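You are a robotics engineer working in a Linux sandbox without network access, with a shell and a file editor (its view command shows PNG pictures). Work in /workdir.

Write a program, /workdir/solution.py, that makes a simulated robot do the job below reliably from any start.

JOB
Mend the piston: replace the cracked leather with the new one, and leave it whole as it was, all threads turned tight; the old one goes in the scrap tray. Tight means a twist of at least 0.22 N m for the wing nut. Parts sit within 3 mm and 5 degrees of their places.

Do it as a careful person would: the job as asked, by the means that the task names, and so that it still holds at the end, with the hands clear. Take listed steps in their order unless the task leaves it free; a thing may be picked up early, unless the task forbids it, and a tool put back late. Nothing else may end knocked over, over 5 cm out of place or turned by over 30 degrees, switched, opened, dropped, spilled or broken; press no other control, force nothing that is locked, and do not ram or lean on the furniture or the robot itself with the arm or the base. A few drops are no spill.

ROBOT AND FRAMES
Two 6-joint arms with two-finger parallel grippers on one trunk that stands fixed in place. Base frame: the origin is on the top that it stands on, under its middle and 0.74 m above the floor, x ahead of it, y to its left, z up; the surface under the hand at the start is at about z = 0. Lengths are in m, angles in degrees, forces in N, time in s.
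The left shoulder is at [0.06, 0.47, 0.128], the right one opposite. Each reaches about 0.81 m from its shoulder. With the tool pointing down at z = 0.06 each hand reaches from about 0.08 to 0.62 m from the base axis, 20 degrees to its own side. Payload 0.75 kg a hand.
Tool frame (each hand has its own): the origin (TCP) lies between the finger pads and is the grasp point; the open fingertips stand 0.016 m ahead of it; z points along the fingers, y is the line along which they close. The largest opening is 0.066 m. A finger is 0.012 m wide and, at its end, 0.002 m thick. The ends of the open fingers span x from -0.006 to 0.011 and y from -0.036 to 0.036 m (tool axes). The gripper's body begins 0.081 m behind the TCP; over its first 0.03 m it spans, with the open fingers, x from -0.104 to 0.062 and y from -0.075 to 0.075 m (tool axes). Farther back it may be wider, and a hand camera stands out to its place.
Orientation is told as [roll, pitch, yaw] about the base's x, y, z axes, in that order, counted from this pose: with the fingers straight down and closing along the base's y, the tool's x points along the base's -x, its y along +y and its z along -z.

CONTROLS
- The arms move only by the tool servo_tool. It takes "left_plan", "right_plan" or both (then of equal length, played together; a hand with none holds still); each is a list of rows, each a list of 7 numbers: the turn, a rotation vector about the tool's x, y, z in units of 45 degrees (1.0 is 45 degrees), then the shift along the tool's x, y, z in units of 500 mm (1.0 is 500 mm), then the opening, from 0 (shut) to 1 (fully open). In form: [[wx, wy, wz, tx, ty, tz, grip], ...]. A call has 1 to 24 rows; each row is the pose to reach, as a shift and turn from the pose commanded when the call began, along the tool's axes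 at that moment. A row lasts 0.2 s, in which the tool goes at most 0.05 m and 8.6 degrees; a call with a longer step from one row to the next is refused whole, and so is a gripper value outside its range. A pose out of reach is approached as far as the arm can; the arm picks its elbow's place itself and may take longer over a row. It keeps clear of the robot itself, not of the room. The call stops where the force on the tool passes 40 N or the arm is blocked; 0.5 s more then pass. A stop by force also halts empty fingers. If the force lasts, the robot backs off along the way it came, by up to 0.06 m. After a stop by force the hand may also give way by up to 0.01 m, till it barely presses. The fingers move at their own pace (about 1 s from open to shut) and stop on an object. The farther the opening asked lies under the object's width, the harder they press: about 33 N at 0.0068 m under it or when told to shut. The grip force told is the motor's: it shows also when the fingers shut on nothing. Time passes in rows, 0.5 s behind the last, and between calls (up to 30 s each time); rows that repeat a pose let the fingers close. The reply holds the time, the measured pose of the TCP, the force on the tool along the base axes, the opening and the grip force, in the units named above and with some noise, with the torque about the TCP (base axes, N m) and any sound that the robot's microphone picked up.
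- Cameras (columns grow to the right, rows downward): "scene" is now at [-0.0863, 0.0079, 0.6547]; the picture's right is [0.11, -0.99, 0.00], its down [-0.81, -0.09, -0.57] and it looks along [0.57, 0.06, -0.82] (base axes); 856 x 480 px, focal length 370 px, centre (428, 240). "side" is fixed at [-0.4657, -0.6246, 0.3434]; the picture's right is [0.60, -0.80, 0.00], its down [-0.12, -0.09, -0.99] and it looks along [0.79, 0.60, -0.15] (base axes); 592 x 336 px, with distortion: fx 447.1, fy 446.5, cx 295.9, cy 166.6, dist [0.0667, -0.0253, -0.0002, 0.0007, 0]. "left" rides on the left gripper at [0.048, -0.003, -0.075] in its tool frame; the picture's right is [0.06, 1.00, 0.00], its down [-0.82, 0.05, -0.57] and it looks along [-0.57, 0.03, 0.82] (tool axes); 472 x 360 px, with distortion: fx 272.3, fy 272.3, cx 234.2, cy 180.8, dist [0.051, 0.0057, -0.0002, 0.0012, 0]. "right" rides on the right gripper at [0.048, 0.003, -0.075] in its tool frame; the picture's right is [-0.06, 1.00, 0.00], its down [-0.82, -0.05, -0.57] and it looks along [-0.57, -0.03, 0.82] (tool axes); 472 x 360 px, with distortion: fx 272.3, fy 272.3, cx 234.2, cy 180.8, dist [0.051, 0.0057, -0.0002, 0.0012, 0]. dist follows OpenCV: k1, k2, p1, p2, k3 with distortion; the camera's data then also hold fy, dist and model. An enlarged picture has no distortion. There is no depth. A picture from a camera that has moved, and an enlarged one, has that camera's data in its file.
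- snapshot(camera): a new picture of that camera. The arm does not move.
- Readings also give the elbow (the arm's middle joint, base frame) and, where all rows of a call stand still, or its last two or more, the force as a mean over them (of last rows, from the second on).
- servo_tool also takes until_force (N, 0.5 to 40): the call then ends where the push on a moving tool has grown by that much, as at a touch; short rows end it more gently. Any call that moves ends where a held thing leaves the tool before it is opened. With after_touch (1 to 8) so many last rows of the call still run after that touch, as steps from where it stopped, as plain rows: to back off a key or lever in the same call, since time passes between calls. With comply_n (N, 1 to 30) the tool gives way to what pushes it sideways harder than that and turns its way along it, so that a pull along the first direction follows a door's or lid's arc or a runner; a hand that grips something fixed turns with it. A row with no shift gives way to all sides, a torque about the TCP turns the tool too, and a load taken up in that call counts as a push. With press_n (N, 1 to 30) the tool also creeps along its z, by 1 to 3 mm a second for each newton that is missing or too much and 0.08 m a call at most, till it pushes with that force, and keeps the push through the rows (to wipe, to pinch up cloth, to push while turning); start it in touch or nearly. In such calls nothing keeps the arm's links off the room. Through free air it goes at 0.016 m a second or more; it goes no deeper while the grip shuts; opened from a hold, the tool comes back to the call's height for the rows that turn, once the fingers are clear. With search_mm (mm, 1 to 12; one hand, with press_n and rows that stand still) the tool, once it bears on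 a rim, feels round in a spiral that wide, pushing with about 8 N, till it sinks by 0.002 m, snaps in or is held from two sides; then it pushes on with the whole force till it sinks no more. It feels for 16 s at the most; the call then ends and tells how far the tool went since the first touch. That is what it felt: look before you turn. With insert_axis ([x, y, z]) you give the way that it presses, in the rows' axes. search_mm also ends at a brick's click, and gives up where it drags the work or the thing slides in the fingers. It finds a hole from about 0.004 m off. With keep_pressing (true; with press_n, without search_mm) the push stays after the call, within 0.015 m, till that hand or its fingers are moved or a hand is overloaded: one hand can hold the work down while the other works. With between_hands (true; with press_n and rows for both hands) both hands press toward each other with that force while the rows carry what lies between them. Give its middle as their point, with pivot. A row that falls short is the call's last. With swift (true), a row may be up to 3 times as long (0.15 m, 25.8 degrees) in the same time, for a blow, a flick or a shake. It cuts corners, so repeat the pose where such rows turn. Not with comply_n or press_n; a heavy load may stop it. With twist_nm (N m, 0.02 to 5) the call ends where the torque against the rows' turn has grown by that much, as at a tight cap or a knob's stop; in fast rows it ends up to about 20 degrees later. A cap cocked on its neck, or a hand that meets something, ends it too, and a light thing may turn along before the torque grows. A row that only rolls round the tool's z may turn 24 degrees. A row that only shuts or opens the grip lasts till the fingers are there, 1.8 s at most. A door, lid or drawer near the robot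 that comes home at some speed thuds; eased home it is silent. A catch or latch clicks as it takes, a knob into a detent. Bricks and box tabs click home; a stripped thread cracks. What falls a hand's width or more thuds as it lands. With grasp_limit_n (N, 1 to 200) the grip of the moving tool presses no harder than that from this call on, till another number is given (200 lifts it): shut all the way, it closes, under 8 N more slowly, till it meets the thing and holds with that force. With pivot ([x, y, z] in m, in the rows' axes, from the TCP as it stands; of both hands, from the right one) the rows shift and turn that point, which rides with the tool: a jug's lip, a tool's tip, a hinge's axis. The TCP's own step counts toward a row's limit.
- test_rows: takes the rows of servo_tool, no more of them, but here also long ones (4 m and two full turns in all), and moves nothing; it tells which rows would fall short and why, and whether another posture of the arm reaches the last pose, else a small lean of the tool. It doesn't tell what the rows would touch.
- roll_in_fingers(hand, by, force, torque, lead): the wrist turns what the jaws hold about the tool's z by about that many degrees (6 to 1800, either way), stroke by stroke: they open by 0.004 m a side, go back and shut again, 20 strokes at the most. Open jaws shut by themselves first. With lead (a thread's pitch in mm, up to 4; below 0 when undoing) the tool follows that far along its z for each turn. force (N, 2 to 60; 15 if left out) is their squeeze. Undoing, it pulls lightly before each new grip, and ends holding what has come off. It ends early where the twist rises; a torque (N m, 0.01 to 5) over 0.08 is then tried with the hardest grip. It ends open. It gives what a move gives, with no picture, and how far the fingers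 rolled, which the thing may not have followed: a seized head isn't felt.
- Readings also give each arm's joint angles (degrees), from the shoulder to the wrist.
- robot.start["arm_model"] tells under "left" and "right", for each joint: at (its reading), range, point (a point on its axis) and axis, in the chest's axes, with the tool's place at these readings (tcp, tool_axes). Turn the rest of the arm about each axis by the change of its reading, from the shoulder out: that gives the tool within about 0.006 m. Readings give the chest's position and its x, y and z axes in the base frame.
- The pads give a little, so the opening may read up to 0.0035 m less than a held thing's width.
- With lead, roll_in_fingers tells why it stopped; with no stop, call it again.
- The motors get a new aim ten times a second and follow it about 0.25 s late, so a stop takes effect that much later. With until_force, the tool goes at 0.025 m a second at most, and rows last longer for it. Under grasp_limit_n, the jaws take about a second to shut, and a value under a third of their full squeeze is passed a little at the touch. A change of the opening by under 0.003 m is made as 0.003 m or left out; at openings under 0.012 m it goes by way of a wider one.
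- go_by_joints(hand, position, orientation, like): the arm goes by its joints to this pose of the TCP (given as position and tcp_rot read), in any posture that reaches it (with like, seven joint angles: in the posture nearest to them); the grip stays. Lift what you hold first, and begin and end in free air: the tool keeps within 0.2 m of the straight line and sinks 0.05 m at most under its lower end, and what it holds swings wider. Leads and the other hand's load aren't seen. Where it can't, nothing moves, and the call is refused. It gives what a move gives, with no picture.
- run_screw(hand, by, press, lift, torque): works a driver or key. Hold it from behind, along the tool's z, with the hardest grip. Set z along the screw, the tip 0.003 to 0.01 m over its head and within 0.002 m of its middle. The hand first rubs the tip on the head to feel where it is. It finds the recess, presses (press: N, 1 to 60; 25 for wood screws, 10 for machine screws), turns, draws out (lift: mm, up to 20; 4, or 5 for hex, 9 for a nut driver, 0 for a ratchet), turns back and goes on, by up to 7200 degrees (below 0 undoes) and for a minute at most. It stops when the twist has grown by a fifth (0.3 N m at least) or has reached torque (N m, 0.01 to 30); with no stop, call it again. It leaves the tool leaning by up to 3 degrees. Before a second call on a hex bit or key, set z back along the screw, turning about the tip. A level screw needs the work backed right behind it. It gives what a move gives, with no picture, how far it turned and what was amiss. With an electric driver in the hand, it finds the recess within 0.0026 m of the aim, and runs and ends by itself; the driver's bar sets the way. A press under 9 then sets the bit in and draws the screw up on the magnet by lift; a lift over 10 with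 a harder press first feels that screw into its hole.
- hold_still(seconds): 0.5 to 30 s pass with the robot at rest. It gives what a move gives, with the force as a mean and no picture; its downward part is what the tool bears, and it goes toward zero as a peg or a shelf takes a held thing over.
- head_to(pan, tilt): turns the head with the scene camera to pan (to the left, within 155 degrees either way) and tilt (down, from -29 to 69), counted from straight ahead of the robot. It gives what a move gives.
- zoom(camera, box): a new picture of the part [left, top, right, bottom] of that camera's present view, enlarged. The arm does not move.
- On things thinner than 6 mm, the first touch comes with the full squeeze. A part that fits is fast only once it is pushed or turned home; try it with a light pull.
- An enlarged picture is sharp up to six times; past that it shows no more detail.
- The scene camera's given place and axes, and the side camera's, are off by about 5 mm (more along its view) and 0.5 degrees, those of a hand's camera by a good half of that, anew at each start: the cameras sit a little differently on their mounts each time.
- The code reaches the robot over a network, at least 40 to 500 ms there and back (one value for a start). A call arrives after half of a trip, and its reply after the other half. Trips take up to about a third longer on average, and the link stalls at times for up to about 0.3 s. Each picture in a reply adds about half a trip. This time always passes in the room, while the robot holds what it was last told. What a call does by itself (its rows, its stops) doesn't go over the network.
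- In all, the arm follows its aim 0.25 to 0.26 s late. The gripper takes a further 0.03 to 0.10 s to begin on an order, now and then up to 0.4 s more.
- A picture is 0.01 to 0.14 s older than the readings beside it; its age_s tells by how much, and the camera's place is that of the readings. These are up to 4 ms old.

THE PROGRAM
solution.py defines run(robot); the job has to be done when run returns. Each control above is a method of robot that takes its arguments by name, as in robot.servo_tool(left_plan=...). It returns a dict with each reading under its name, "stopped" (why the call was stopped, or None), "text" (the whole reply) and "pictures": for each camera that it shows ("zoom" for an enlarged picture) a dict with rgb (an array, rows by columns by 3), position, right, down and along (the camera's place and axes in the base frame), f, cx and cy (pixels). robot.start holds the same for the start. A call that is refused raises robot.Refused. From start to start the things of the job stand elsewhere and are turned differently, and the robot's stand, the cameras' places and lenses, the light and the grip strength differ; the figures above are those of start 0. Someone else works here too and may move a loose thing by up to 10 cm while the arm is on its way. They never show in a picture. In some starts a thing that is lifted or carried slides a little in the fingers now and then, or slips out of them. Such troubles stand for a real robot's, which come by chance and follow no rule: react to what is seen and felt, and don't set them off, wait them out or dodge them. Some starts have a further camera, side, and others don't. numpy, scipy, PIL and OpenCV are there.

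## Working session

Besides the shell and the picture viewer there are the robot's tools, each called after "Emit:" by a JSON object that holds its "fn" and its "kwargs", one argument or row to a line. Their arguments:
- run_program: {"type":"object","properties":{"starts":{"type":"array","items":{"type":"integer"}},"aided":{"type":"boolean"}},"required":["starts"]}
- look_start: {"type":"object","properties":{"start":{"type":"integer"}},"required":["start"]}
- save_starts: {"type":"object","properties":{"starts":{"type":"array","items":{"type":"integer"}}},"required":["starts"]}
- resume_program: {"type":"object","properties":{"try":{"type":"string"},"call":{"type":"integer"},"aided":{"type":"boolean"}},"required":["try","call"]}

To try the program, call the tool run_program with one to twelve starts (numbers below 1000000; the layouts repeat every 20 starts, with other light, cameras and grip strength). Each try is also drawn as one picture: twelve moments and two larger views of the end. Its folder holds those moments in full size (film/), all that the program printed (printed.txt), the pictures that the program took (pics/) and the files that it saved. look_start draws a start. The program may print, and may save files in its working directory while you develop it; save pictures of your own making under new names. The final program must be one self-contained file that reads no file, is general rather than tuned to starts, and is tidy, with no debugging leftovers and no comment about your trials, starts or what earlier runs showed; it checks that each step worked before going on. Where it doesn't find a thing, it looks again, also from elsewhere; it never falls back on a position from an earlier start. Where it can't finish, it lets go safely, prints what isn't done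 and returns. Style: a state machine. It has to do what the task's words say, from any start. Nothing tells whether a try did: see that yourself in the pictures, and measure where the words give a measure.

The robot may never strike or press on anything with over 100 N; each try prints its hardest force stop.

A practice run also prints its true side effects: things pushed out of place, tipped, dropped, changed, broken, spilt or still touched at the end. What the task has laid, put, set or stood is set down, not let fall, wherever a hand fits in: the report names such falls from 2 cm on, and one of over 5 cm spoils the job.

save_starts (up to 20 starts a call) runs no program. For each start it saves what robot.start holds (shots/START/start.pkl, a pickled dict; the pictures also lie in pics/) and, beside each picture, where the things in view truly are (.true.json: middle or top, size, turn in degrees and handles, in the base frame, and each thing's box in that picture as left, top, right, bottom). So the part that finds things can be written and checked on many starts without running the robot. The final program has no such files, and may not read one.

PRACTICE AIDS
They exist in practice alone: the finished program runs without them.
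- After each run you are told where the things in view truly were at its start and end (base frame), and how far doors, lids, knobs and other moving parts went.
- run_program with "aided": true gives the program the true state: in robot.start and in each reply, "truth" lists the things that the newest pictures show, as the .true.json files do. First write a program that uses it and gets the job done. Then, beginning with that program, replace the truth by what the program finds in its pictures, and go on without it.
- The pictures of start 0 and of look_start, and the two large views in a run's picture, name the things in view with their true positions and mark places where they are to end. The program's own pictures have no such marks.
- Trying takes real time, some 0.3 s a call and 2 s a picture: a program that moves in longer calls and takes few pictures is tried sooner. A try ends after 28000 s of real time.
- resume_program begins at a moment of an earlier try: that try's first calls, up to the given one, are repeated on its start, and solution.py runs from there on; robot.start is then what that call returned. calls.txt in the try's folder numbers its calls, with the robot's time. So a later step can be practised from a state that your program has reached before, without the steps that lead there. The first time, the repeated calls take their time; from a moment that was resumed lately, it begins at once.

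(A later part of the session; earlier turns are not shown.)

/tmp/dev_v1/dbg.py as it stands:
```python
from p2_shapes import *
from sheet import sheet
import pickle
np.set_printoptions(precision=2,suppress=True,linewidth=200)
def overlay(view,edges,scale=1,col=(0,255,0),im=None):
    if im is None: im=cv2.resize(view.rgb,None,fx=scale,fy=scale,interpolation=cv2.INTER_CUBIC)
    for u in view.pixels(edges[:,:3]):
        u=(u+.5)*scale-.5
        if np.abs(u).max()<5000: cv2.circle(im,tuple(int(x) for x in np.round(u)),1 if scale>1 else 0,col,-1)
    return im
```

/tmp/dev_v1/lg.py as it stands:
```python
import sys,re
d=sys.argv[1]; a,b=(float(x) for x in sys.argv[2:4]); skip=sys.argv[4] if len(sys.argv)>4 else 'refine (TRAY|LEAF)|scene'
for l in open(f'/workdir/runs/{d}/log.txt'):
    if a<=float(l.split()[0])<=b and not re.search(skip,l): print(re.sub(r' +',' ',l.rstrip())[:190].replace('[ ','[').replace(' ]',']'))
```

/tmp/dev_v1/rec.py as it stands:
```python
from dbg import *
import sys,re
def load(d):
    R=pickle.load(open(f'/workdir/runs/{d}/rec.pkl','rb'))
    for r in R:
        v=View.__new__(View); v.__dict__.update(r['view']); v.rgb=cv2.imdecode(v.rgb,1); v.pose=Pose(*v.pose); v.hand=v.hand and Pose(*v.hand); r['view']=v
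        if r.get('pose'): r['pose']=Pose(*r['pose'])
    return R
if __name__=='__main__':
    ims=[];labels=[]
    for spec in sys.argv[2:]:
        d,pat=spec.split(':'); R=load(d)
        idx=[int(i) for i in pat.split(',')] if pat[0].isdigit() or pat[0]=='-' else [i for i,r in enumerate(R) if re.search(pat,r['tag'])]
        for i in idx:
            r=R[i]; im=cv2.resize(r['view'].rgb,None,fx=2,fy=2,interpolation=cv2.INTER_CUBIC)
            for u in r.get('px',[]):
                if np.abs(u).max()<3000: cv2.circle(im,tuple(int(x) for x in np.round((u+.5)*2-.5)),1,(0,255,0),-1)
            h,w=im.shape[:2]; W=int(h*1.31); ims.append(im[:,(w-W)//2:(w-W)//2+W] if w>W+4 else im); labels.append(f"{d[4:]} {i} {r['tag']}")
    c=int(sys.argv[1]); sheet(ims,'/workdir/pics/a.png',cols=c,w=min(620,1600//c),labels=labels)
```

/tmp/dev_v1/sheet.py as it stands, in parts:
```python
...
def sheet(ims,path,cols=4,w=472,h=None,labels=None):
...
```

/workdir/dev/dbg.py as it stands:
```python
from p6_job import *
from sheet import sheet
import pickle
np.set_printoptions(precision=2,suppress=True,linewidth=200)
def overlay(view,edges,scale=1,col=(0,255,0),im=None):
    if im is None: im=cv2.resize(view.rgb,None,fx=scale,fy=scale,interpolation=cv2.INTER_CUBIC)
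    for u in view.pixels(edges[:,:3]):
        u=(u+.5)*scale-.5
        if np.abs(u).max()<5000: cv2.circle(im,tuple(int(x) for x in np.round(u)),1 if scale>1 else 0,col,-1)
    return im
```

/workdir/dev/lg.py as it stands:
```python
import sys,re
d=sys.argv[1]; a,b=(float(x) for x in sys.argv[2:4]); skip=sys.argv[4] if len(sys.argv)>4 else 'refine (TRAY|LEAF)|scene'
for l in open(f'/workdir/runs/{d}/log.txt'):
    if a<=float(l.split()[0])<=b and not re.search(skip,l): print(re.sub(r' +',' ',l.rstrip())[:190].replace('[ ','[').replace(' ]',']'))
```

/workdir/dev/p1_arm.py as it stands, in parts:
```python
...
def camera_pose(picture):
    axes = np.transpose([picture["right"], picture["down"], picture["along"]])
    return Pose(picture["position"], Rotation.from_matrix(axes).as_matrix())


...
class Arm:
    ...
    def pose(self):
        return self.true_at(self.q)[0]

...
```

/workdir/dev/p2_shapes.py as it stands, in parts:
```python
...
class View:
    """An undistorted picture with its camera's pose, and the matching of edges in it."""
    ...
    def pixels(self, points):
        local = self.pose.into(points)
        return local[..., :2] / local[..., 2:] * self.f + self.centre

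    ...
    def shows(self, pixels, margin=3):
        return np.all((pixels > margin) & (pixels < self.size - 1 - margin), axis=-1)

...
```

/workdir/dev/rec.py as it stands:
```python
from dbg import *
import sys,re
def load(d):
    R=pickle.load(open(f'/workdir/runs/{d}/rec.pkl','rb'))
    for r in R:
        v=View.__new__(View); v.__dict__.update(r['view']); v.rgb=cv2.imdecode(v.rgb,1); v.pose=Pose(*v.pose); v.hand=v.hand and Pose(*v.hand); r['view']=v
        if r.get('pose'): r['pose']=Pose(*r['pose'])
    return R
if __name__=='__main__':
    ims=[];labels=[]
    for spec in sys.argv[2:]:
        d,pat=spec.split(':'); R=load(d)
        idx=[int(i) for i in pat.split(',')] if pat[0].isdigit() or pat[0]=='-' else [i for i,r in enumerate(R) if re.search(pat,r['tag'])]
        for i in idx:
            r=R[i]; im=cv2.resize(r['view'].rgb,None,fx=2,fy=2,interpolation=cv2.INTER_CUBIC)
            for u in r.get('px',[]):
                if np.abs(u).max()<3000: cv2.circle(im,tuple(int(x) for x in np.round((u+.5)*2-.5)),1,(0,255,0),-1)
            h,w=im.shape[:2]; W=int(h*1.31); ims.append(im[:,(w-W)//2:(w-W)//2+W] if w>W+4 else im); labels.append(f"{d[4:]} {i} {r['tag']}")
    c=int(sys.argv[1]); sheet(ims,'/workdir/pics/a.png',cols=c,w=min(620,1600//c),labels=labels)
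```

Emit:
{"fn": "run_program", "kwargs": {
  "starts": [32,33,34,35,36,37,38,39,40,41,42,43]
}}

```text
start 32: the program ran to its end; ended at 678 s after 409 calls; force stops 0; side effects: none; picture: runs/018_start32/film.png
truly, at the start (base frame, m): new leather middle [0.263, 0.043, 0.009], turned -68.0 degrees; brass spreader middle [0.22, 0.15, 0.079], turned -90.0 degrees; iron valve weight middle [0.22, 0.15, 0.099], turned -90.0 degrees; wing nut middle [0.22, 0.15, 0.12], turned -90.0 degrees; cracked leather middle [0.22, 0.15, 0.071], turned -90.0 degrees; scrap tray top [0.247, -0.115, 0.004], turned -64.0 degrees; piston leaflet middle [0.482, 0.225, 0.133], turned -85.0 degrees
truly, at the end (base frame, m): new leather middle [0.22, 0.149, 0.071], turned -10.0 degrees; brass spreader middle [0.22, 0.149, 0.079], turned -4.0 degrees; iron valve weight middle [0.221, 0.15, 0.099], turned -80.0 degrees; wing nut middle [0.22, 0.15, 0.12], turned -15.0 degrees; cracked leather middle [0.249, -0.115, 0.013], turned -98.0 degrees; scrap tray top [0.247, -0.115, 0.004], turned -64.0 degrees; piston leaflet middle [0.482, 0.225, 0.133], turned -85.0 degrees; scrap tray middle [0.247, -0.115, 0.013], turned -64.0 degrees
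Trouble: the spreader is not where it was
The piston is mended.

start 33: the program ran to its end; ended at 746 s after 720 calls; force stops 0; side effects: none; picture: runs/018_start33/film.png
truly, at the start (base frame, m): new leather middle [0.382, -0.063, 0.009], turned -87.0 degrees; brass spreader middle [0.32, 0.05, 0.079], turned -90.0 degrees; iron valve weight middle [0.32, 0.05, 0.099], turned -90.0 degrees; wing nut middle [0.32, 0.05, 0.12], turned -90.0 degrees; cracked leather middle [0.32, 0.05, 0.071], turned -90.0 degrees; scrap tray top [0.28, -0.266, 0.004], turned -72.0 degrees; scrap tray middle [0.28, -0.266, 0.013], turned -72.0 degrees; piston leaflet middle [0.66, 0.161, 0.133], turned -80.0 degrees
truly, at the end (base frame, m): new leather middle [0.382, -0.063, 0.009], turned -87.0 degrees; brass spreader middle [0.32, 0.05, 0.079], turned -90.0 degrees; iron valve weight middle [0.32, 0.05, 0.099], turned -90.0 degrees; wing nut middle [0.297, 0.166, 0.012], turned 48.0 degrees; cracked leather middle [0.32, 0.05, 0.071], turned -90.0 degrees; scrap tray top [0.28, -0.266, 0.004], turned -72.0 degrees; scrap tray middle [0.28, -0.266, 0.013], turned -72.0 degrees
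Trouble: the wing nut has left the left hand
Trouble: not found: wing nut
Trouble: not found: wing nut
Trouble: not found: wing nut
Trouble: not found: wing nut
Trouble: not found: wing nut
Trouble: not found: wing nut
Trouble: not found: wing nut
Trouble: not found: wing nut
Trouble: not found: wing nut
Trouble: not found: wing nut
Trouble: not found: wing nut
Trouble: not found: wing nut
Trouble: not found: wing nut
Trouble: not found: wing nut
Not done: the new leather is not on the piston; the wing nut is not on the piston; the cracked leather is not in the tray; the wing nut is not tight

start 34: the program ran to its end; ended at 753 s after 381 calls; force stops 0; side effects: none; picture: runs/018_start34/film.png
truly, at the start (base frame, m): new leather middle [0.13, 0.01, 0.009], turned -70.0 degrees; brass spreader middle [0.27, 0.0, 0.079], turned -90.0 degrees; iron valve weight middle [0.27, 0.0, 0.099], turned -90.0 degrees; wing nut middle [0.27, 0.0, 0.12], turned -90.0 degrees; cracked leather middle [0.27, 0.0, 0.071], turned -90.0 degrees; scrap tray top [0.224, -0.244, 0.004], turned -77.0 degrees; scrap tray middle [0.224, -0.244, 0.013], turned -77.0 degrees; piston leaflet middle [0.599, -0.092, 0.133], turned -72.0 degrees
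truly, at the end (base frame, m): new leather middle [0.269, 0.001, 0.071], turned -65.0 degrees; brass spreader middle [0.27, 0.001, 0.079], turned -79.0 degrees; iron valve weight middle [0.27, 0.001, 0.099], turned -93.0 degrees; wing nut middle [0.27, 0.0, 0.12], turned -13.0 degrees; cracked leather middle [0.224, -0.242, 0.013], turned 157.0 degrees; scrap tray top [0.224, -0.244, 0.004], turned -77.0 degrees; scrap tray middle [0.224, -0.244, 0.013], turned -77.0 degrees
The piston is mended.

start 35: the program ran to its end; ended at 647 s after 358 calls; force stops 0; side effects: none; picture: runs/018_start35/film.png
truly, at the start (base frame, m): new leather middle [0.233, 0.259, 0.009], turned 6.0 degrees; brass spreader middle [0.32, 0.15, 0.079], turned -90.0 degrees; iron valve weight middle [0.32, 0.15, 0.099], turned -90.0 degrees; wing nut middle [0.32, 0.15, 0.12], turned -90.0 degrees; cracked leather middle [0.32, 0.15, 0.071], turned -90.0 degrees; scrap tray top [0.247, -0.07, 0.004], turned -102.0 degrees; piston leaflet middle [0.56, 0.268, 0.133], turned -95.0 degrees
truly, at the end (base frame, m): new leather middle [0.32, 0.15, 0.071], turned 63.0 degrees; brass spreader middle [0.32, 0.15, 0.079], turned -94.0 degrees; iron valve weight middle [0.32, 0.151, 0.099], turned -97.0 degrees; wing nut middle [0.32, 0.15, 0.12], turned 1.0 degrees; cracked leather middle [0.247, -0.071, 0.013], turned -131.0 degrees; scrap tray top [0.247, -0.07, 0.004], turned -102.0 degrees; piston leaflet middle [0.56, 0.268, 0.133], turned -95.0 degrees
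The piston is mended.

start 36: the program ran to its end; ended at 634 s after 362 calls; force stops 0; side effects: none; picture: runs/018_start36/film.png
truly, at the start (base frame, m): new leather middle [0.149, 0.227, 0.009], turned -78.0 degrees; brass spreader middle [0.22, 0.05, 0.079], turned -90.0 degrees; iron valve weight middle [0.22, 0.05, 0.099], turned -90.0 degrees; wing nut middle [0.22, 0.05, 0.12], turned -90.0 degrees; cracked leather middle [0.22, 0.05, 0.071], turned -90.0 degrees; scrap tray top [0.18, -0.267, 0.004], turned -109.0 degrees; piston leaflet middle [0.546, 0.128, 0.133], turned -74.0 degrees; scrap tray middle [0.18, -0.267, 0.013], turned -109.0 degrees
truly, at the end (base frame, m): new leather middle [0.221, 0.049, 0.071], turned -9.0 degrees; brass spreader middle [0.221, 0.05, 0.079], turned -82.0 degrees; iron valve weight middle [0.22, 0.05, 0.099], turned -85.0 degrees; wing nut middle [0.22, 0.05, 0.12], turned -3.0 degrees; cracked leather middle [0.18, -0.267, 0.013], turned 176.0 degrees; scrap tray top [0.18, -0.267, 0.004], turned -109.0 degrees; scrap tray middle [0.18, -0.267, 0.013], turned -109.0 degrees; piston leaflet middle [0.546, 0.128, 0.133], turned -74.0 degrees
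The piston is mended.

start 37: the program ran to its end; ended at 898 s after 890 calls; force stops 0; side effects: none; picture: runs/018_start37/film.png
truly, at the start (base frame, m): new leather middle [0.123, 0.088, 0.009], turned -57.0 degrees; brass spreader middle [0.27, 0.0, 0.079], turned -90.0 degrees; iron valve weight middle [0.27, 0.0, 0.099], turned -90.0 degrees; wing nut middle [0.27, 0.0, 0.12], turned -90.0 degrees; cracked leather middle [0.27, 0.0, 0.071], turned -90.0 degrees; scrap tray top [0.23, -0.215, 0.004], turned -76.0 degrees; scrap tray middle [0.23, -0.215, 0.013], turned -76.0 degrees; piston leaflet middle [0.59, -0.02, 0.133], turned -106.0 degrees
truly, at the end (base frame, m): new leather middle [0.271, 0.0, 0.071], turned 5.0 degrees; brass spreader middle [0.271, 0.0, 0.079], turned -112.0 degrees; iron valve weight middle [0.27, -0.001, 0.099], turned -100.0 degrees; wing nut middle [0.29, 0.155, 0.012], turned -2.0 degrees; cracked leather middle [0.231, -0.214, 0.013], turned 117.0 degrees; scrap tray top [0.231, -0.215, 0.004], turned -76.0 degrees; scrap tray middle [0.231, -0.215, 0.013], turned -76.0 degrees
Trouble: the spreader has left the left hand
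Trouble: the wing nut has left the left hand
Trouble: not found: wing nut
Trouble: not found: wing nut
Trouble: not found: wing nut
Trouble: not found: wing nut
Trouble: not found: wing nut
Trouble: not found: wing nut
Trouble: not found: wing nut
Trouble: not found: wing nut
Trouble: not found: wing nut
Trouble: not found: wing nut
Trouble: not found: wing nut
Trouble: not found: wing nut
Trouble: not found: wing nut
Not done: the wing nut is not on the piston; the wing nut is not tight

start 38: the program ran to its end; ended at 695 s after 390 calls; force stops 0; side effects: none; picture: runs/018_start38/film.png
truly, at the start (base frame, m): new leather middle [0.14, 0.016, 0.009], turned 51.0 degrees; brass spreader middle [0.27, 0.0, 0.079], turned -90.0 degrees; iron valve weight middle [0.27, 0.0, 0.099], turned -90.0 degrees; wing nut middle [0.27, 0.0, 0.12], turned -90.0 degrees; cracked leather middle [0.27, 0.0, 0.071], turned -90.0 degrees; scrap tray top [0.22, -0.199, 0.004], turned -123.0 degrees; scrap tray middle [0.22, -0.199, 0.013], turned -123.0 degrees; piston leaflet middle [0.603, 0.043, 0.133], turned -106.0 degrees
truly, at the end (base frame, m): new leather middle [0.271, -0.001, 0.071], turned 118.0 degrees; brass spreader middle [0.27, 0.0, 0.079], turned -77.0 degrees; iron valve weight middle [0.27, -0.001, 0.099], turned -94.0 degrees; wing nut middle [0.27, 0.0, 0.12], turned 1.0 degrees; cracked leather middle [0.222, -0.195, 0.013], turned -78.0 degrees; scrap tray top [0.22, -0.199, 0.004], turned -123.0 degrees; scrap tray middle [0.22, -0.199, 0.013], turned -123.0 degrees
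The piston is mended.

start 39: the program ran to its end; ended at 979 s after 450 calls; force stops 0; side effects: none; picture: runs/018_start39/film.png
truly, at the start (base frame, m): new leather middle [0.378, 0.226, 0.009], turned 171.0 degrees; brass spreader middle [0.32, 0.05, 0.079], turned -90.0 degrees; iron valve weight middle [0.32, 0.05, 0.099], turned -90.0 degrees; wing nut middle [0.32, 0.05, 0.12], turned -90.0 degrees; cracked leather middle [0.32, 0.05, 0.071], turned -90.0 degrees; scrap tray top [0.326, -0.23, 0.004], turned -68.0 degrees; scrap tray middle [0.326, -0.23, 0.013], turned -68.0 degrees; piston leaflet middle [0.63, -0.063, 0.133], turned -102.0 degrees
truly, at the end (base frame, m): new leather middle [0.319, 0.051, 0.071], turned -154.0 degrees; brass spreader middle [0.319, 0.05, 0.079], turned -89.0 degrees; iron valve weight middle [0.32, 0.051, 0.099], turned -90.0 degrees; wing nut middle [0.32, 0.05, 0.12], turned 4.0 degrees; cracked leather middle [0.326, -0.229, 0.013], turned 143.0 degrees; scrap tray top [0.326, -0.23, 0.004], turned -68.0 degrees; scrap tray middle [0.326, -0.23, 0.013], turned -68.0 degrees
Trouble: the wing nut has left the left hand
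Trouble: the wing nut has left the left hand
Trouble: the wing nut has left the left hand
The piston is mended.

start 40: the program ran to its end; ended at 640 s after 384 calls; force stops 1, the hardest at 40 N; side effects: none; picture: runs/018_start40/film.png
truly, at the start (base frame, m): new leather middle [0.258, 0.278, 0.009], turned 70.0 degrees; brass spreader middle [0.27, 0.05, 0.079], turned -90.0 degrees; iron valve weight middle [0.27, 0.05, 0.099], turned -90.0 degrees; wing nut middle [0.27, 0.05, 0.12], turned -90.0 degrees; cracked leather middle [0.27, 0.05, 0.071], turned -90.0 degrees; scrap tray top [0.255, -0.112, 0.004], turned -103.0 degrees; scrap tray middle [0.255, -0.112, 0.013], turned -103.0 degrees; piston leaflet middle [0.566, -0.022, 0.133], turned -99.0 degrees
truly, at the end (base frame, m): new leather middle [0.27, 0.051, 0.071], turned 109.0 degrees; brass spreader middle [0.271, 0.05, 0.079], turned -66.0 degrees; iron valve weight middle [0.27, 0.051, 0.099], turned -80.0 degrees; wing nut middle [0.27, 0.05, 0.12], turned -16.0 degrees; cracked leather middle [0.255, -0.11, 0.013], turned 114.0 degrees; scrap tray top [0.255, -0.112, 0.004], turned -103.0 degrees; scrap tray middle [0.255, -0.112, 0.013], turned -103.0 degrees
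The piston is mended.

start 41: the program ran to its end; ended at 649 s after 372 calls; force stops 0; side effects: none; picture: runs/018_start41/film.png
truly, at the start (base frame, m): new leather middle [0.367, 0.173, 0.009], turned 31.0 degrees; brass spreader middle [0.32, 0.05, 0.079], turned -90.0 degrees; iron valve weight middle [0.32, 0.05, 0.099], turned -90.0 degrees; wing nut middle [0.32, 0.05, 0.12], turned -90.0 degrees; cracked leather middle [0.32, 0.05, 0.071], turned -90.0 degrees; scrap tray top [0.455, -0.225, 0.004], turned -91.0 degrees; scrap tray middle [0.455, -0.225, 0.013], turned -91.0 degrees; piston leaflet middle [0.654, 0.119, 0.133], turned -106.0 degrees
truly, at the end (base frame, m): new leather middle [0.321, 0.05, 0.071], turned 91.0 degrees; brass spreader middle [0.32, 0.05, 0.079], turned -93.0 degrees; iron valve weight middle [0.321, 0.049, 0.099], turned -90.0 degrees; wing nut middle [0.32, 0.05, 0.12], turned -2.0 degrees; cracked leather middle [0.458, -0.224, 0.013], turned 166.0 degrees; scrap tray top [0.455, -0.225, 0.004], turned -91.0 degrees; scrap tray middle [0.455, -0.225, 0.013], turned -91.0 degrees
The piston is mended.

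start 42: the program ran to its end; ended at 656 s after 380 calls; force stops 0; side effects: none; picture: runs/018_start42/film.png
truly, at the start (base frame, m): new leather middle [0.219, 0.227, 0.009], turned 127.0 degrees; brass spreader middle [0.32, 0.1, 0.079], turned -90.0 degrees; iron valve weight middle [0.32, 0.1, 0.099], turned -90.0 degrees; wing nut middle [0.32, 0.1, 0.12], turned -90.0 degrees; cracked leather middle [0.32, 0.1, 0.071], turned -90.0 degrees; scrap tray top [0.377, -0.099, 0.004], turned -101.0 degrees; scrap tray middle [0.377, -0.099, 0.013], turned -101.0 degrees
truly, at the end (base frame, m): new leather middle [0.321, 0.1, 0.071], turned -171.0 degrees; brass spreader middle [0.321, 0.1, 0.079], turned 157.0 degrees; iron valve weight middle [0.321, 0.099, 0.099], turned -86.0 degrees; wing nut middle [0.32, 0.1, 0.12], turned 12.0 degrees; cracked leather middle [0.379, -0.096, 0.013], turned 119.0 degrees; scrap tray top [0.377, -0.099, 0.004], turned -101.0 degrees; scrap tray middle [0.377, -0.099, 0.013], turned -101.0 degrees
The piston is mended.

start 43: the program ran to its end; ended at 779 s after 409 calls; force stops 0; side effects: none; picture: runs/018_start43/film.png
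truly, at the start (base frame, m): new leather middle [0.301, 0.217, 0.009], turned -128.0 degrees; brass spreader middle [0.32, 0.05, 0.079], turned -90.0 degrees; iron valve weight middle [0.32, 0.05, 0.099], turned -90.0 degrees; wing nut middle [0.32, 0.05, 0.12], turned -90.0 degrees; cracked leather middle [0.32, 0.05, 0.071], turned -90.0 degrees; scrap tray top [0.264, -0.163, 0.004], turned -89.0 degrees; scrap tray middle [0.264, -0.163, 0.013], turned -89.0 degrees; piston leaflet middle [0.528, 0.11, 0.133], turned -86.0 degrees
truly, at the end (base frame, m): new leather middle [0.32, 0.049, 0.071], turned -85.0 degrees; brass spreader middle [0.32, 0.049, 0.079], turned -94.0 degrees; iron valve weight middle [0.32, 0.049, 0.099], turned -97.0 degrees; wing nut middle [0.32, 0.05, 0.12], turned -10.0 degrees; cracked leather middle [0.263, -0.165, 0.013], turned 76.0 degrees; scrap tray top [0.264, -0.163, 0.004], turned -89.0 degrees; scrap tray middle [0.264, -0.163, 0.013], turned -89.0 degrees; piston leaflet middle [0.528, 0.11, 0.133], turned -86.0 degrees
Trouble: the cracked leather is not where it was
The piston is mended.
```

```bash
cd /workdir/dev; for s in 33 37 39; do grep -B4 -A3 "TROUBLE.*left the" ../runs/018_start$s/log.txt | tr -s ' ' | cut -c1-140 | grep -v RECOVER; echo; done;  grep "stand NUT" ../runs/018_start33/log.txt | sed -n 1,4p | tr -s ' '; grep "stand NUT scene" ../runs/018_start37/log.txt | tail -24 | sort -k12 | tail -2 | tr -s ' '
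```

```text
186 #9 held NUT [-1. 0.1 19.4] d [-0.9 0.1 -0.1] [ 0.5 -0.6 -91.6] 0.65
186 PARK call 98 ['wing nut', None] 3 cpu 16
186 #10 held NUT [-0.9 0.2 19.3] d [ 0.1 0. -0.1] [ 0.7 -0.4 -84.2] 0.76
192 !! left call 100 ['heard: thud', 'stopped in row 8 (left hand): the held thing left the tool; the commanded pose is now the measured one
192 TROUBLE Trouble('the wing nut has left the left hand') call 100 ['park:1175', 'set_down:1499', 'travel:970', 'move:289', 'follow:267']
193 shut left [312.2 145.4 112.2] yaw -6 lean 0.9 q6 42 0.0
195 SURVEY call 102 [None, None] 3 cpu 17

399 shut left [164.8 193.3 28.9] yaw -75 lean 0.2 q6 -7 0.0243
401 #47 held SPREADER [ 0.5 0.1 31.2] d [-0. 0.1 0.3] [-0.4 -0. 0.1] 0.88
401 FIT call 233 ['spreader', None] 1 cpu 36
404 !! left call 234 ['stopped in row 6 (left hand): the held thing left the tool; the commanded pose is now the measured one'] gap 0.0
404 TROUBLE Trouble('the spreader has left the left hand') call 234 ['fit:1218', 'aim_at_rod:1461', 'travel:970', 'move:289', 'follow:267']
404 shut left [219.7 111.9 123.6] yaw -46 lean 0.2 q6 19 0.0
406 SURVEY call 236 [None, None] 1 cpu 36
--
518 shut left [268.9 150.3 17.9] yaw -31 lean 0.0 q6 25 0.023
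520 #68 held NUT [ 0.2 0. 19.3] d [ 0.2 0. -0.1] [-0.1 -1.3 0. ] 0.85
520 FIT call 312 ['wing nut', None] 3 cpu 50
525 !! left call 313 ['stopped in row 8 (left hand): the held thing left the tool; the commanded pose is now the measured one'] gap 0.0
525 TROUBLE Trouble('the wing nut has left the left hand') call 313 ['fit:1218', 'aim_at_rod:1461', 'travel:970', 'move:289', 'follow:267']
526 shut left [286.8 51.5 158.1] yaw 11 lean 1.0 q6 71 0.0
527 SURVEY call 315 [None, None] 3 cpu 50

187 shut left [324.2 47.1 135.6] yaw -143 lean 0.2 q6 -90 0.0231
190 roll 180 [324.1 46.5 136.5] q6 89.6 Tz -0.05 0.0231
194 press left [324.1 46.6 140.8] left -2.7 F [ 3. -3.7 0.6]
196 !! left call 86 ['stopped in row 6 (left hand): the held thing left the tool; the commanded pose is now the measured one'] gap 0.0
196 TROUBLE Trouble('the wing nut has left the left hand') call 86 ['unscrew:1148', 'lift_off:1490', 'move:289', 'follow:267']
197 shut left [323.9 46.4 157.7] yaw 36 lean 0.8 q6 89 0.0
199 SURVEY call 88 [None, None] 3 cpu 14
--
223 #15 refine NUT [324.2 47.3 115.7] 125.7 0.8
239 shut left [324.2 47.4 135.6] yaw -144 lean 0.1 q6 -91 0.0231
242 press left [324.5 47.3 140.5] left -2.1 F [-2.4 2.7 -3.2]
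244 !! left call 109 ['stopped in row 6 (left hand): the held thing left the tool; the commanded pose is now the measured one'] gap 0.0
244 TROUBLE Trouble('the wing nut has left the left hand') call 109 ['unscrew:1148', 'lift_off:1490', 'move:289', 'follow:267']
246 shut left [325.2 48.5 155.3] yaw -145 lean 0.6 q6 -91 0.0
250 SURVEY call 112 [None, None] 3 cpu 19
--
275 #22 refine NUT [324.2 47.3 115.8] 125.5 0.82
290 shut left [323.7 47.2 135.3] yaw -144 lean 0.1 q6 -91 0.0231
293 press left [324. 46.9 141.4] left -0.9 F [-0.6 1.8 -1.7]
295 !! left call 132 ['stopped in row 6 (left hand): the held thing left the tool; the commanded pose is now the measured one'] gap 0.0
295 TROUBLE Trouble('the wing nut has left the left hand') call 132 ['unscrew:1148', 'lift_off:1490', 'move:289', 'follow:267']
297 shut left [323.6 48.6 156.2] yaw -145 lean 0.7 q6 -91 0.0
300 SURVEY call 135 [None, None] 3 cpu 25

200 #17 stand NUT scene None None None 0.0
200 #18 stand NUT scene None None None 0.0
200 #19 stand NUT scene [300.1 155.5 -0.1] [ 1.1 0. -0.1] 138 0.24
200 #20 stand NUT scene [489.8 204. 0.2] [ 1.7 -1.5 0.2] 19 0.24
533 #510 stand NUT scene [587.3 29.4 0.1] [17.9 -2.5 0.1] 140 0.31
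533 #506 stand NUT scene [263.7 157.7 0.2] [4.8 0.5 0.2] 85 0.26
```

```bash
cd /workdir/dev; for d in ../runs/01[4-8]*; do grep -A2 "TROUBLE.*left the" $d/log.txt | grep -E "TROUBLE|shut" | sed -E "s/.*TROUBLE Trouble\('the (.*) has left.*\['([a-z_]+):[0-9]+', '([a-z_]+).*/\1 \2 \3/; s/.*shut (left|right) (\[.*\]).*/\2;/" | tr '\n' ' ' | tr -s ' ' | sed "s|^|${d#../runs/} |;s/$/\n/"; done;  python3 lg.py 018_start39 170 200 | cut -c1-120; python3 lg.py 018_start39 320 365 | cut -c1-140
```

```text
014_start4 spreader fetch move [208.9 141.1 68.1]; 
015_start10 weight take_off lift_off [283. 97.9 139.2]; spreader fetch move [147.9 211.9 71.5]; 
015_start8 spreader park set_down [269.4 65.4 129.9]; 
016_start14 weight fetch move [165.9 132.7 62.4]; 
017_start20 wing nut unscrew lift_off [268.7 55.2 155.4]; cracked leather take_off lift_off [269.2 55.3 147.7]; 
017_start21 wing nut unscrew lift_off [323.5 50.3 155.4]; weight fit aim_at_rod [235.1 57.3 121. ]; 
017_start26 wing nut fetch move [241.8 269.4 61.1]; wing nut fit aim_at_rod [225.3 214.1 128.7]; 
017_start30 weight fit aim_at_rod [180.8 65.4 110.1]; 
017_start31 wing nut unscrew lift_off [317.4 53.5 157.1]; 
018_start33 wing nut park set_down [312.2 145.4 112.2]; 
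018_start37 spreader fit aim_at_rod [219.7 111.9 123.6]; wing nut fit aim_at_rod [286.8 51.5 158.1]; 
018_start39 wing nut unscrew lift_off [323.9 46.4 157.7]; wing nut unscrew lift_off [325.2 48.5 155.3]; wing nut unscrew lift_off [323.6 48.6 156.2]; 
177 shut left [324.4 47.2 134.] yaw -143 lean 0.1 q6 -90 0.0231
180 roll 180 [323.8 46.4 134.8] q6 89.4 Tz -0.04 0.0231
187 shut left [324.2 47.1 135.6] yaw -143 lean 0.2 q6 -90 0.0231
190 roll 180 [324.1 46.5 136.5] q6 89.6 Tz -0.05 0.0231
194 press left [324.1 46.6 140.8] left -2.7 F [3. -3.7 0.6]
196 !! left call 86 ['stopped in row 6 (left hand): the held thing left the tool; the commanded pose is now the measured
196 TROUBLE Trouble('the wing nut has left the left hand') call 86 ['unscrew:1148', 'lift_off:1490', 'move:289', 'follow
196 RECOVER call 86 ['wing nut', None] 3 cpu 14
197 shut left [323.9 46.4 157.7] yaw 36 lean 0.8 q6 89 0.0
199 SURVEY call 88 [None, None] 3 cpu 14
325 #29 piston [0. 0.3 -0.2] [0. -0. 0.] 856 0.67
325 #29 refine NUT [324.3 47.4 116.3] 125.5 0.81
325 #29 refine NUT [324.2 47.3 116.] 125.5 0.79
325 #29 refine NUT [324.2 47.2 115.9] 125.5 0.78
340 shut left [324.4 47.5 135.5] yaw -145 lean 0.1 q6 -91 0.0231
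343 press left [324.5 47.3 138.7] left -3.8 F [-4.2 6.2 -6.5]
346 roll 181 [324.1 46.4 138.9] q6 89.3 Tz 0.01 0.0231
349 press left [323.4 47.1 146.1] left -0.1 F [-2. 2.7 -1.7]
351 #30 held NUT [-1.4 0.1 21.9] d [-1.2 0.1 2.4] [-1. -0.3 0.1] 0.74
351 PARK call 159 ['wing nut', None] 3 cpu 31
351 #31 held NUT [-1.3 0.1 21.8] d [0.1 0. -0.1] [-0.1 0. -0.] 0.73
361 #32 held NUT [-1.7 0.1 22.2] d [-0.4 -0.1 0.5] [0.4 -0.4 -0.1] 0.75
```

```bash
cd /workdir/dev; cat > t_look.py <<'E'
from rec import *
ims=[]
for d,p in (('018_start33',(.297,.166,.012)),('018_start37',(.29,.155,.012))):
    C=pickle.load(open(f'/workdir/runs/{d}/calls.pkl','rb')); best=None; wide=None
    for i,(n,k,r) in enumerate(C):
        if n=='zoom' and k['camera']=='scene' and i>len(C)-200:
            pic=r['pictures']['zoom']; v=View({**pic,'rgb':cv2.imdecode(pic['rgb'],1)},camera_pose(pic)); u=v.pixels(np.array(p))
            if v.shows(u,80):
                if best is None or v.f>best[0].f: best=(v,u)
                if wide is None or (v.f<wide.f and v.pose.R[1,2]**2<.01): wide=v
    v,u=best; u=u.astype(int); ims+=[wide.rgb[:,100:756],v.rgb[max(0,u[1]-90):u[1]+90,max(0,u[0]-123):u[0]+123]]
sheet(ims,'/workdir/pics/a.png',cols=2,w=620)
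E
python3 t_look.py
```

```text
(no output)
```

View /workdir/pics/a.png

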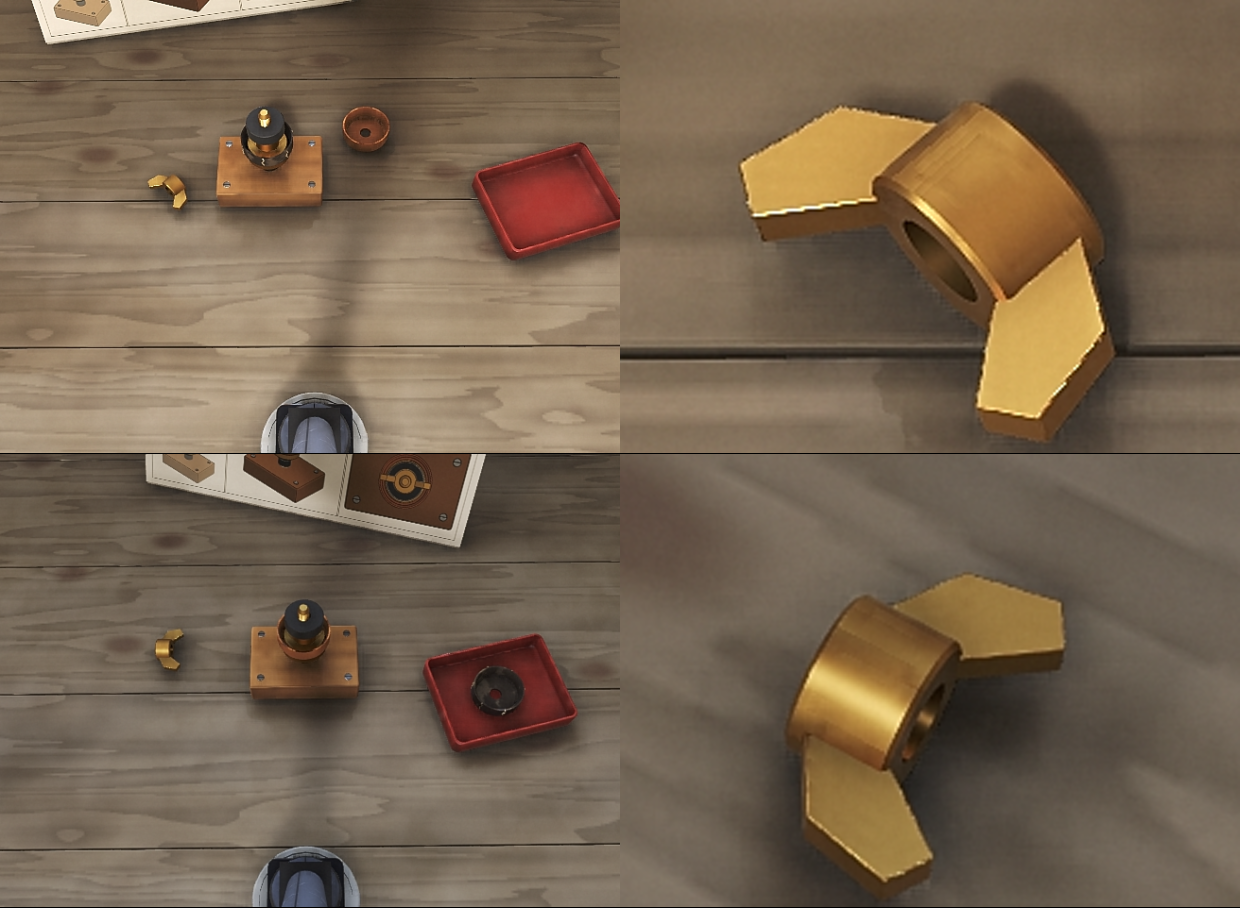

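```bash
cd /workdir; ls; ls dev runs | head -120; wc -l dev/p*.py
```

```text
dev
pics
runs
shots
solution.py
start0
dev:
__pycache__
a.pkl
allobs.pkl
allv.pkl
an1.py
an10.py
an2.py
an3.py
an4.py
an5.py
an6.py
an7.py
an8.py
an9.py
b.pkl
ba.py
ba2.py
base.py
build.py
c.pkl
cam0.py
chain.py
dbg.py
ed.py
ex.py
head.txt
kin.py
layouts.py
lg.py
old
p1_arm.py
p1_old.txt
p2_old.txt
p2_shapes.py
p3_old.txt
p3_things.py
p4_old.txt
p4_see.py
p5_bench.py
p5_old.txt
p6_job.py
p6_old.txt
plot.py
pnp0.pkl
pnp5.pkl
rec.py
replay.py
sheet.py
showrec.py
summ.py
t_cmp.py
t_cup.py
t_dbg.py
t_held.py
t_level.py
t_look.py
t_moves.py
t_mv2.py
t_phase.py
t_pist.py
t_plan.py
t_reg.py
t_rod.py
t_scene.py
tail.py

runs:
002_start0
003_start0
004_start0
004_start5
005_start0
005_start5
005_start6
006_start0
006_start5
007_start0
008_start0
009_start0
010_start0
011_start0
012_start0
013_start0
014_start1
014_start2
014_start3
014_start4
015_start10
015_start11
015_start12
015_start5
015_start6
015_start7
015_start8
015_start9
016_start10
016_start12
016_start13
016_start14
016_start15
016_start16
016_start17
016_start18
016_start19
016_start5
016_start6
017_start20
017_start21
017_start22
017_start23
017_start24
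017_start25
017_start26
017_start27
017_start28
017_start29
017_start30
017_start31
018_start32
  319 dev/p1_arm.py
  228 dev/p2_shapes.py
   88 dev/p3_things.py
  164 dev/p4_see.py
  167 dev/p5_bench.py
  590 dev/p6_job.py
   14 dev/plot.py
 1570 total
```

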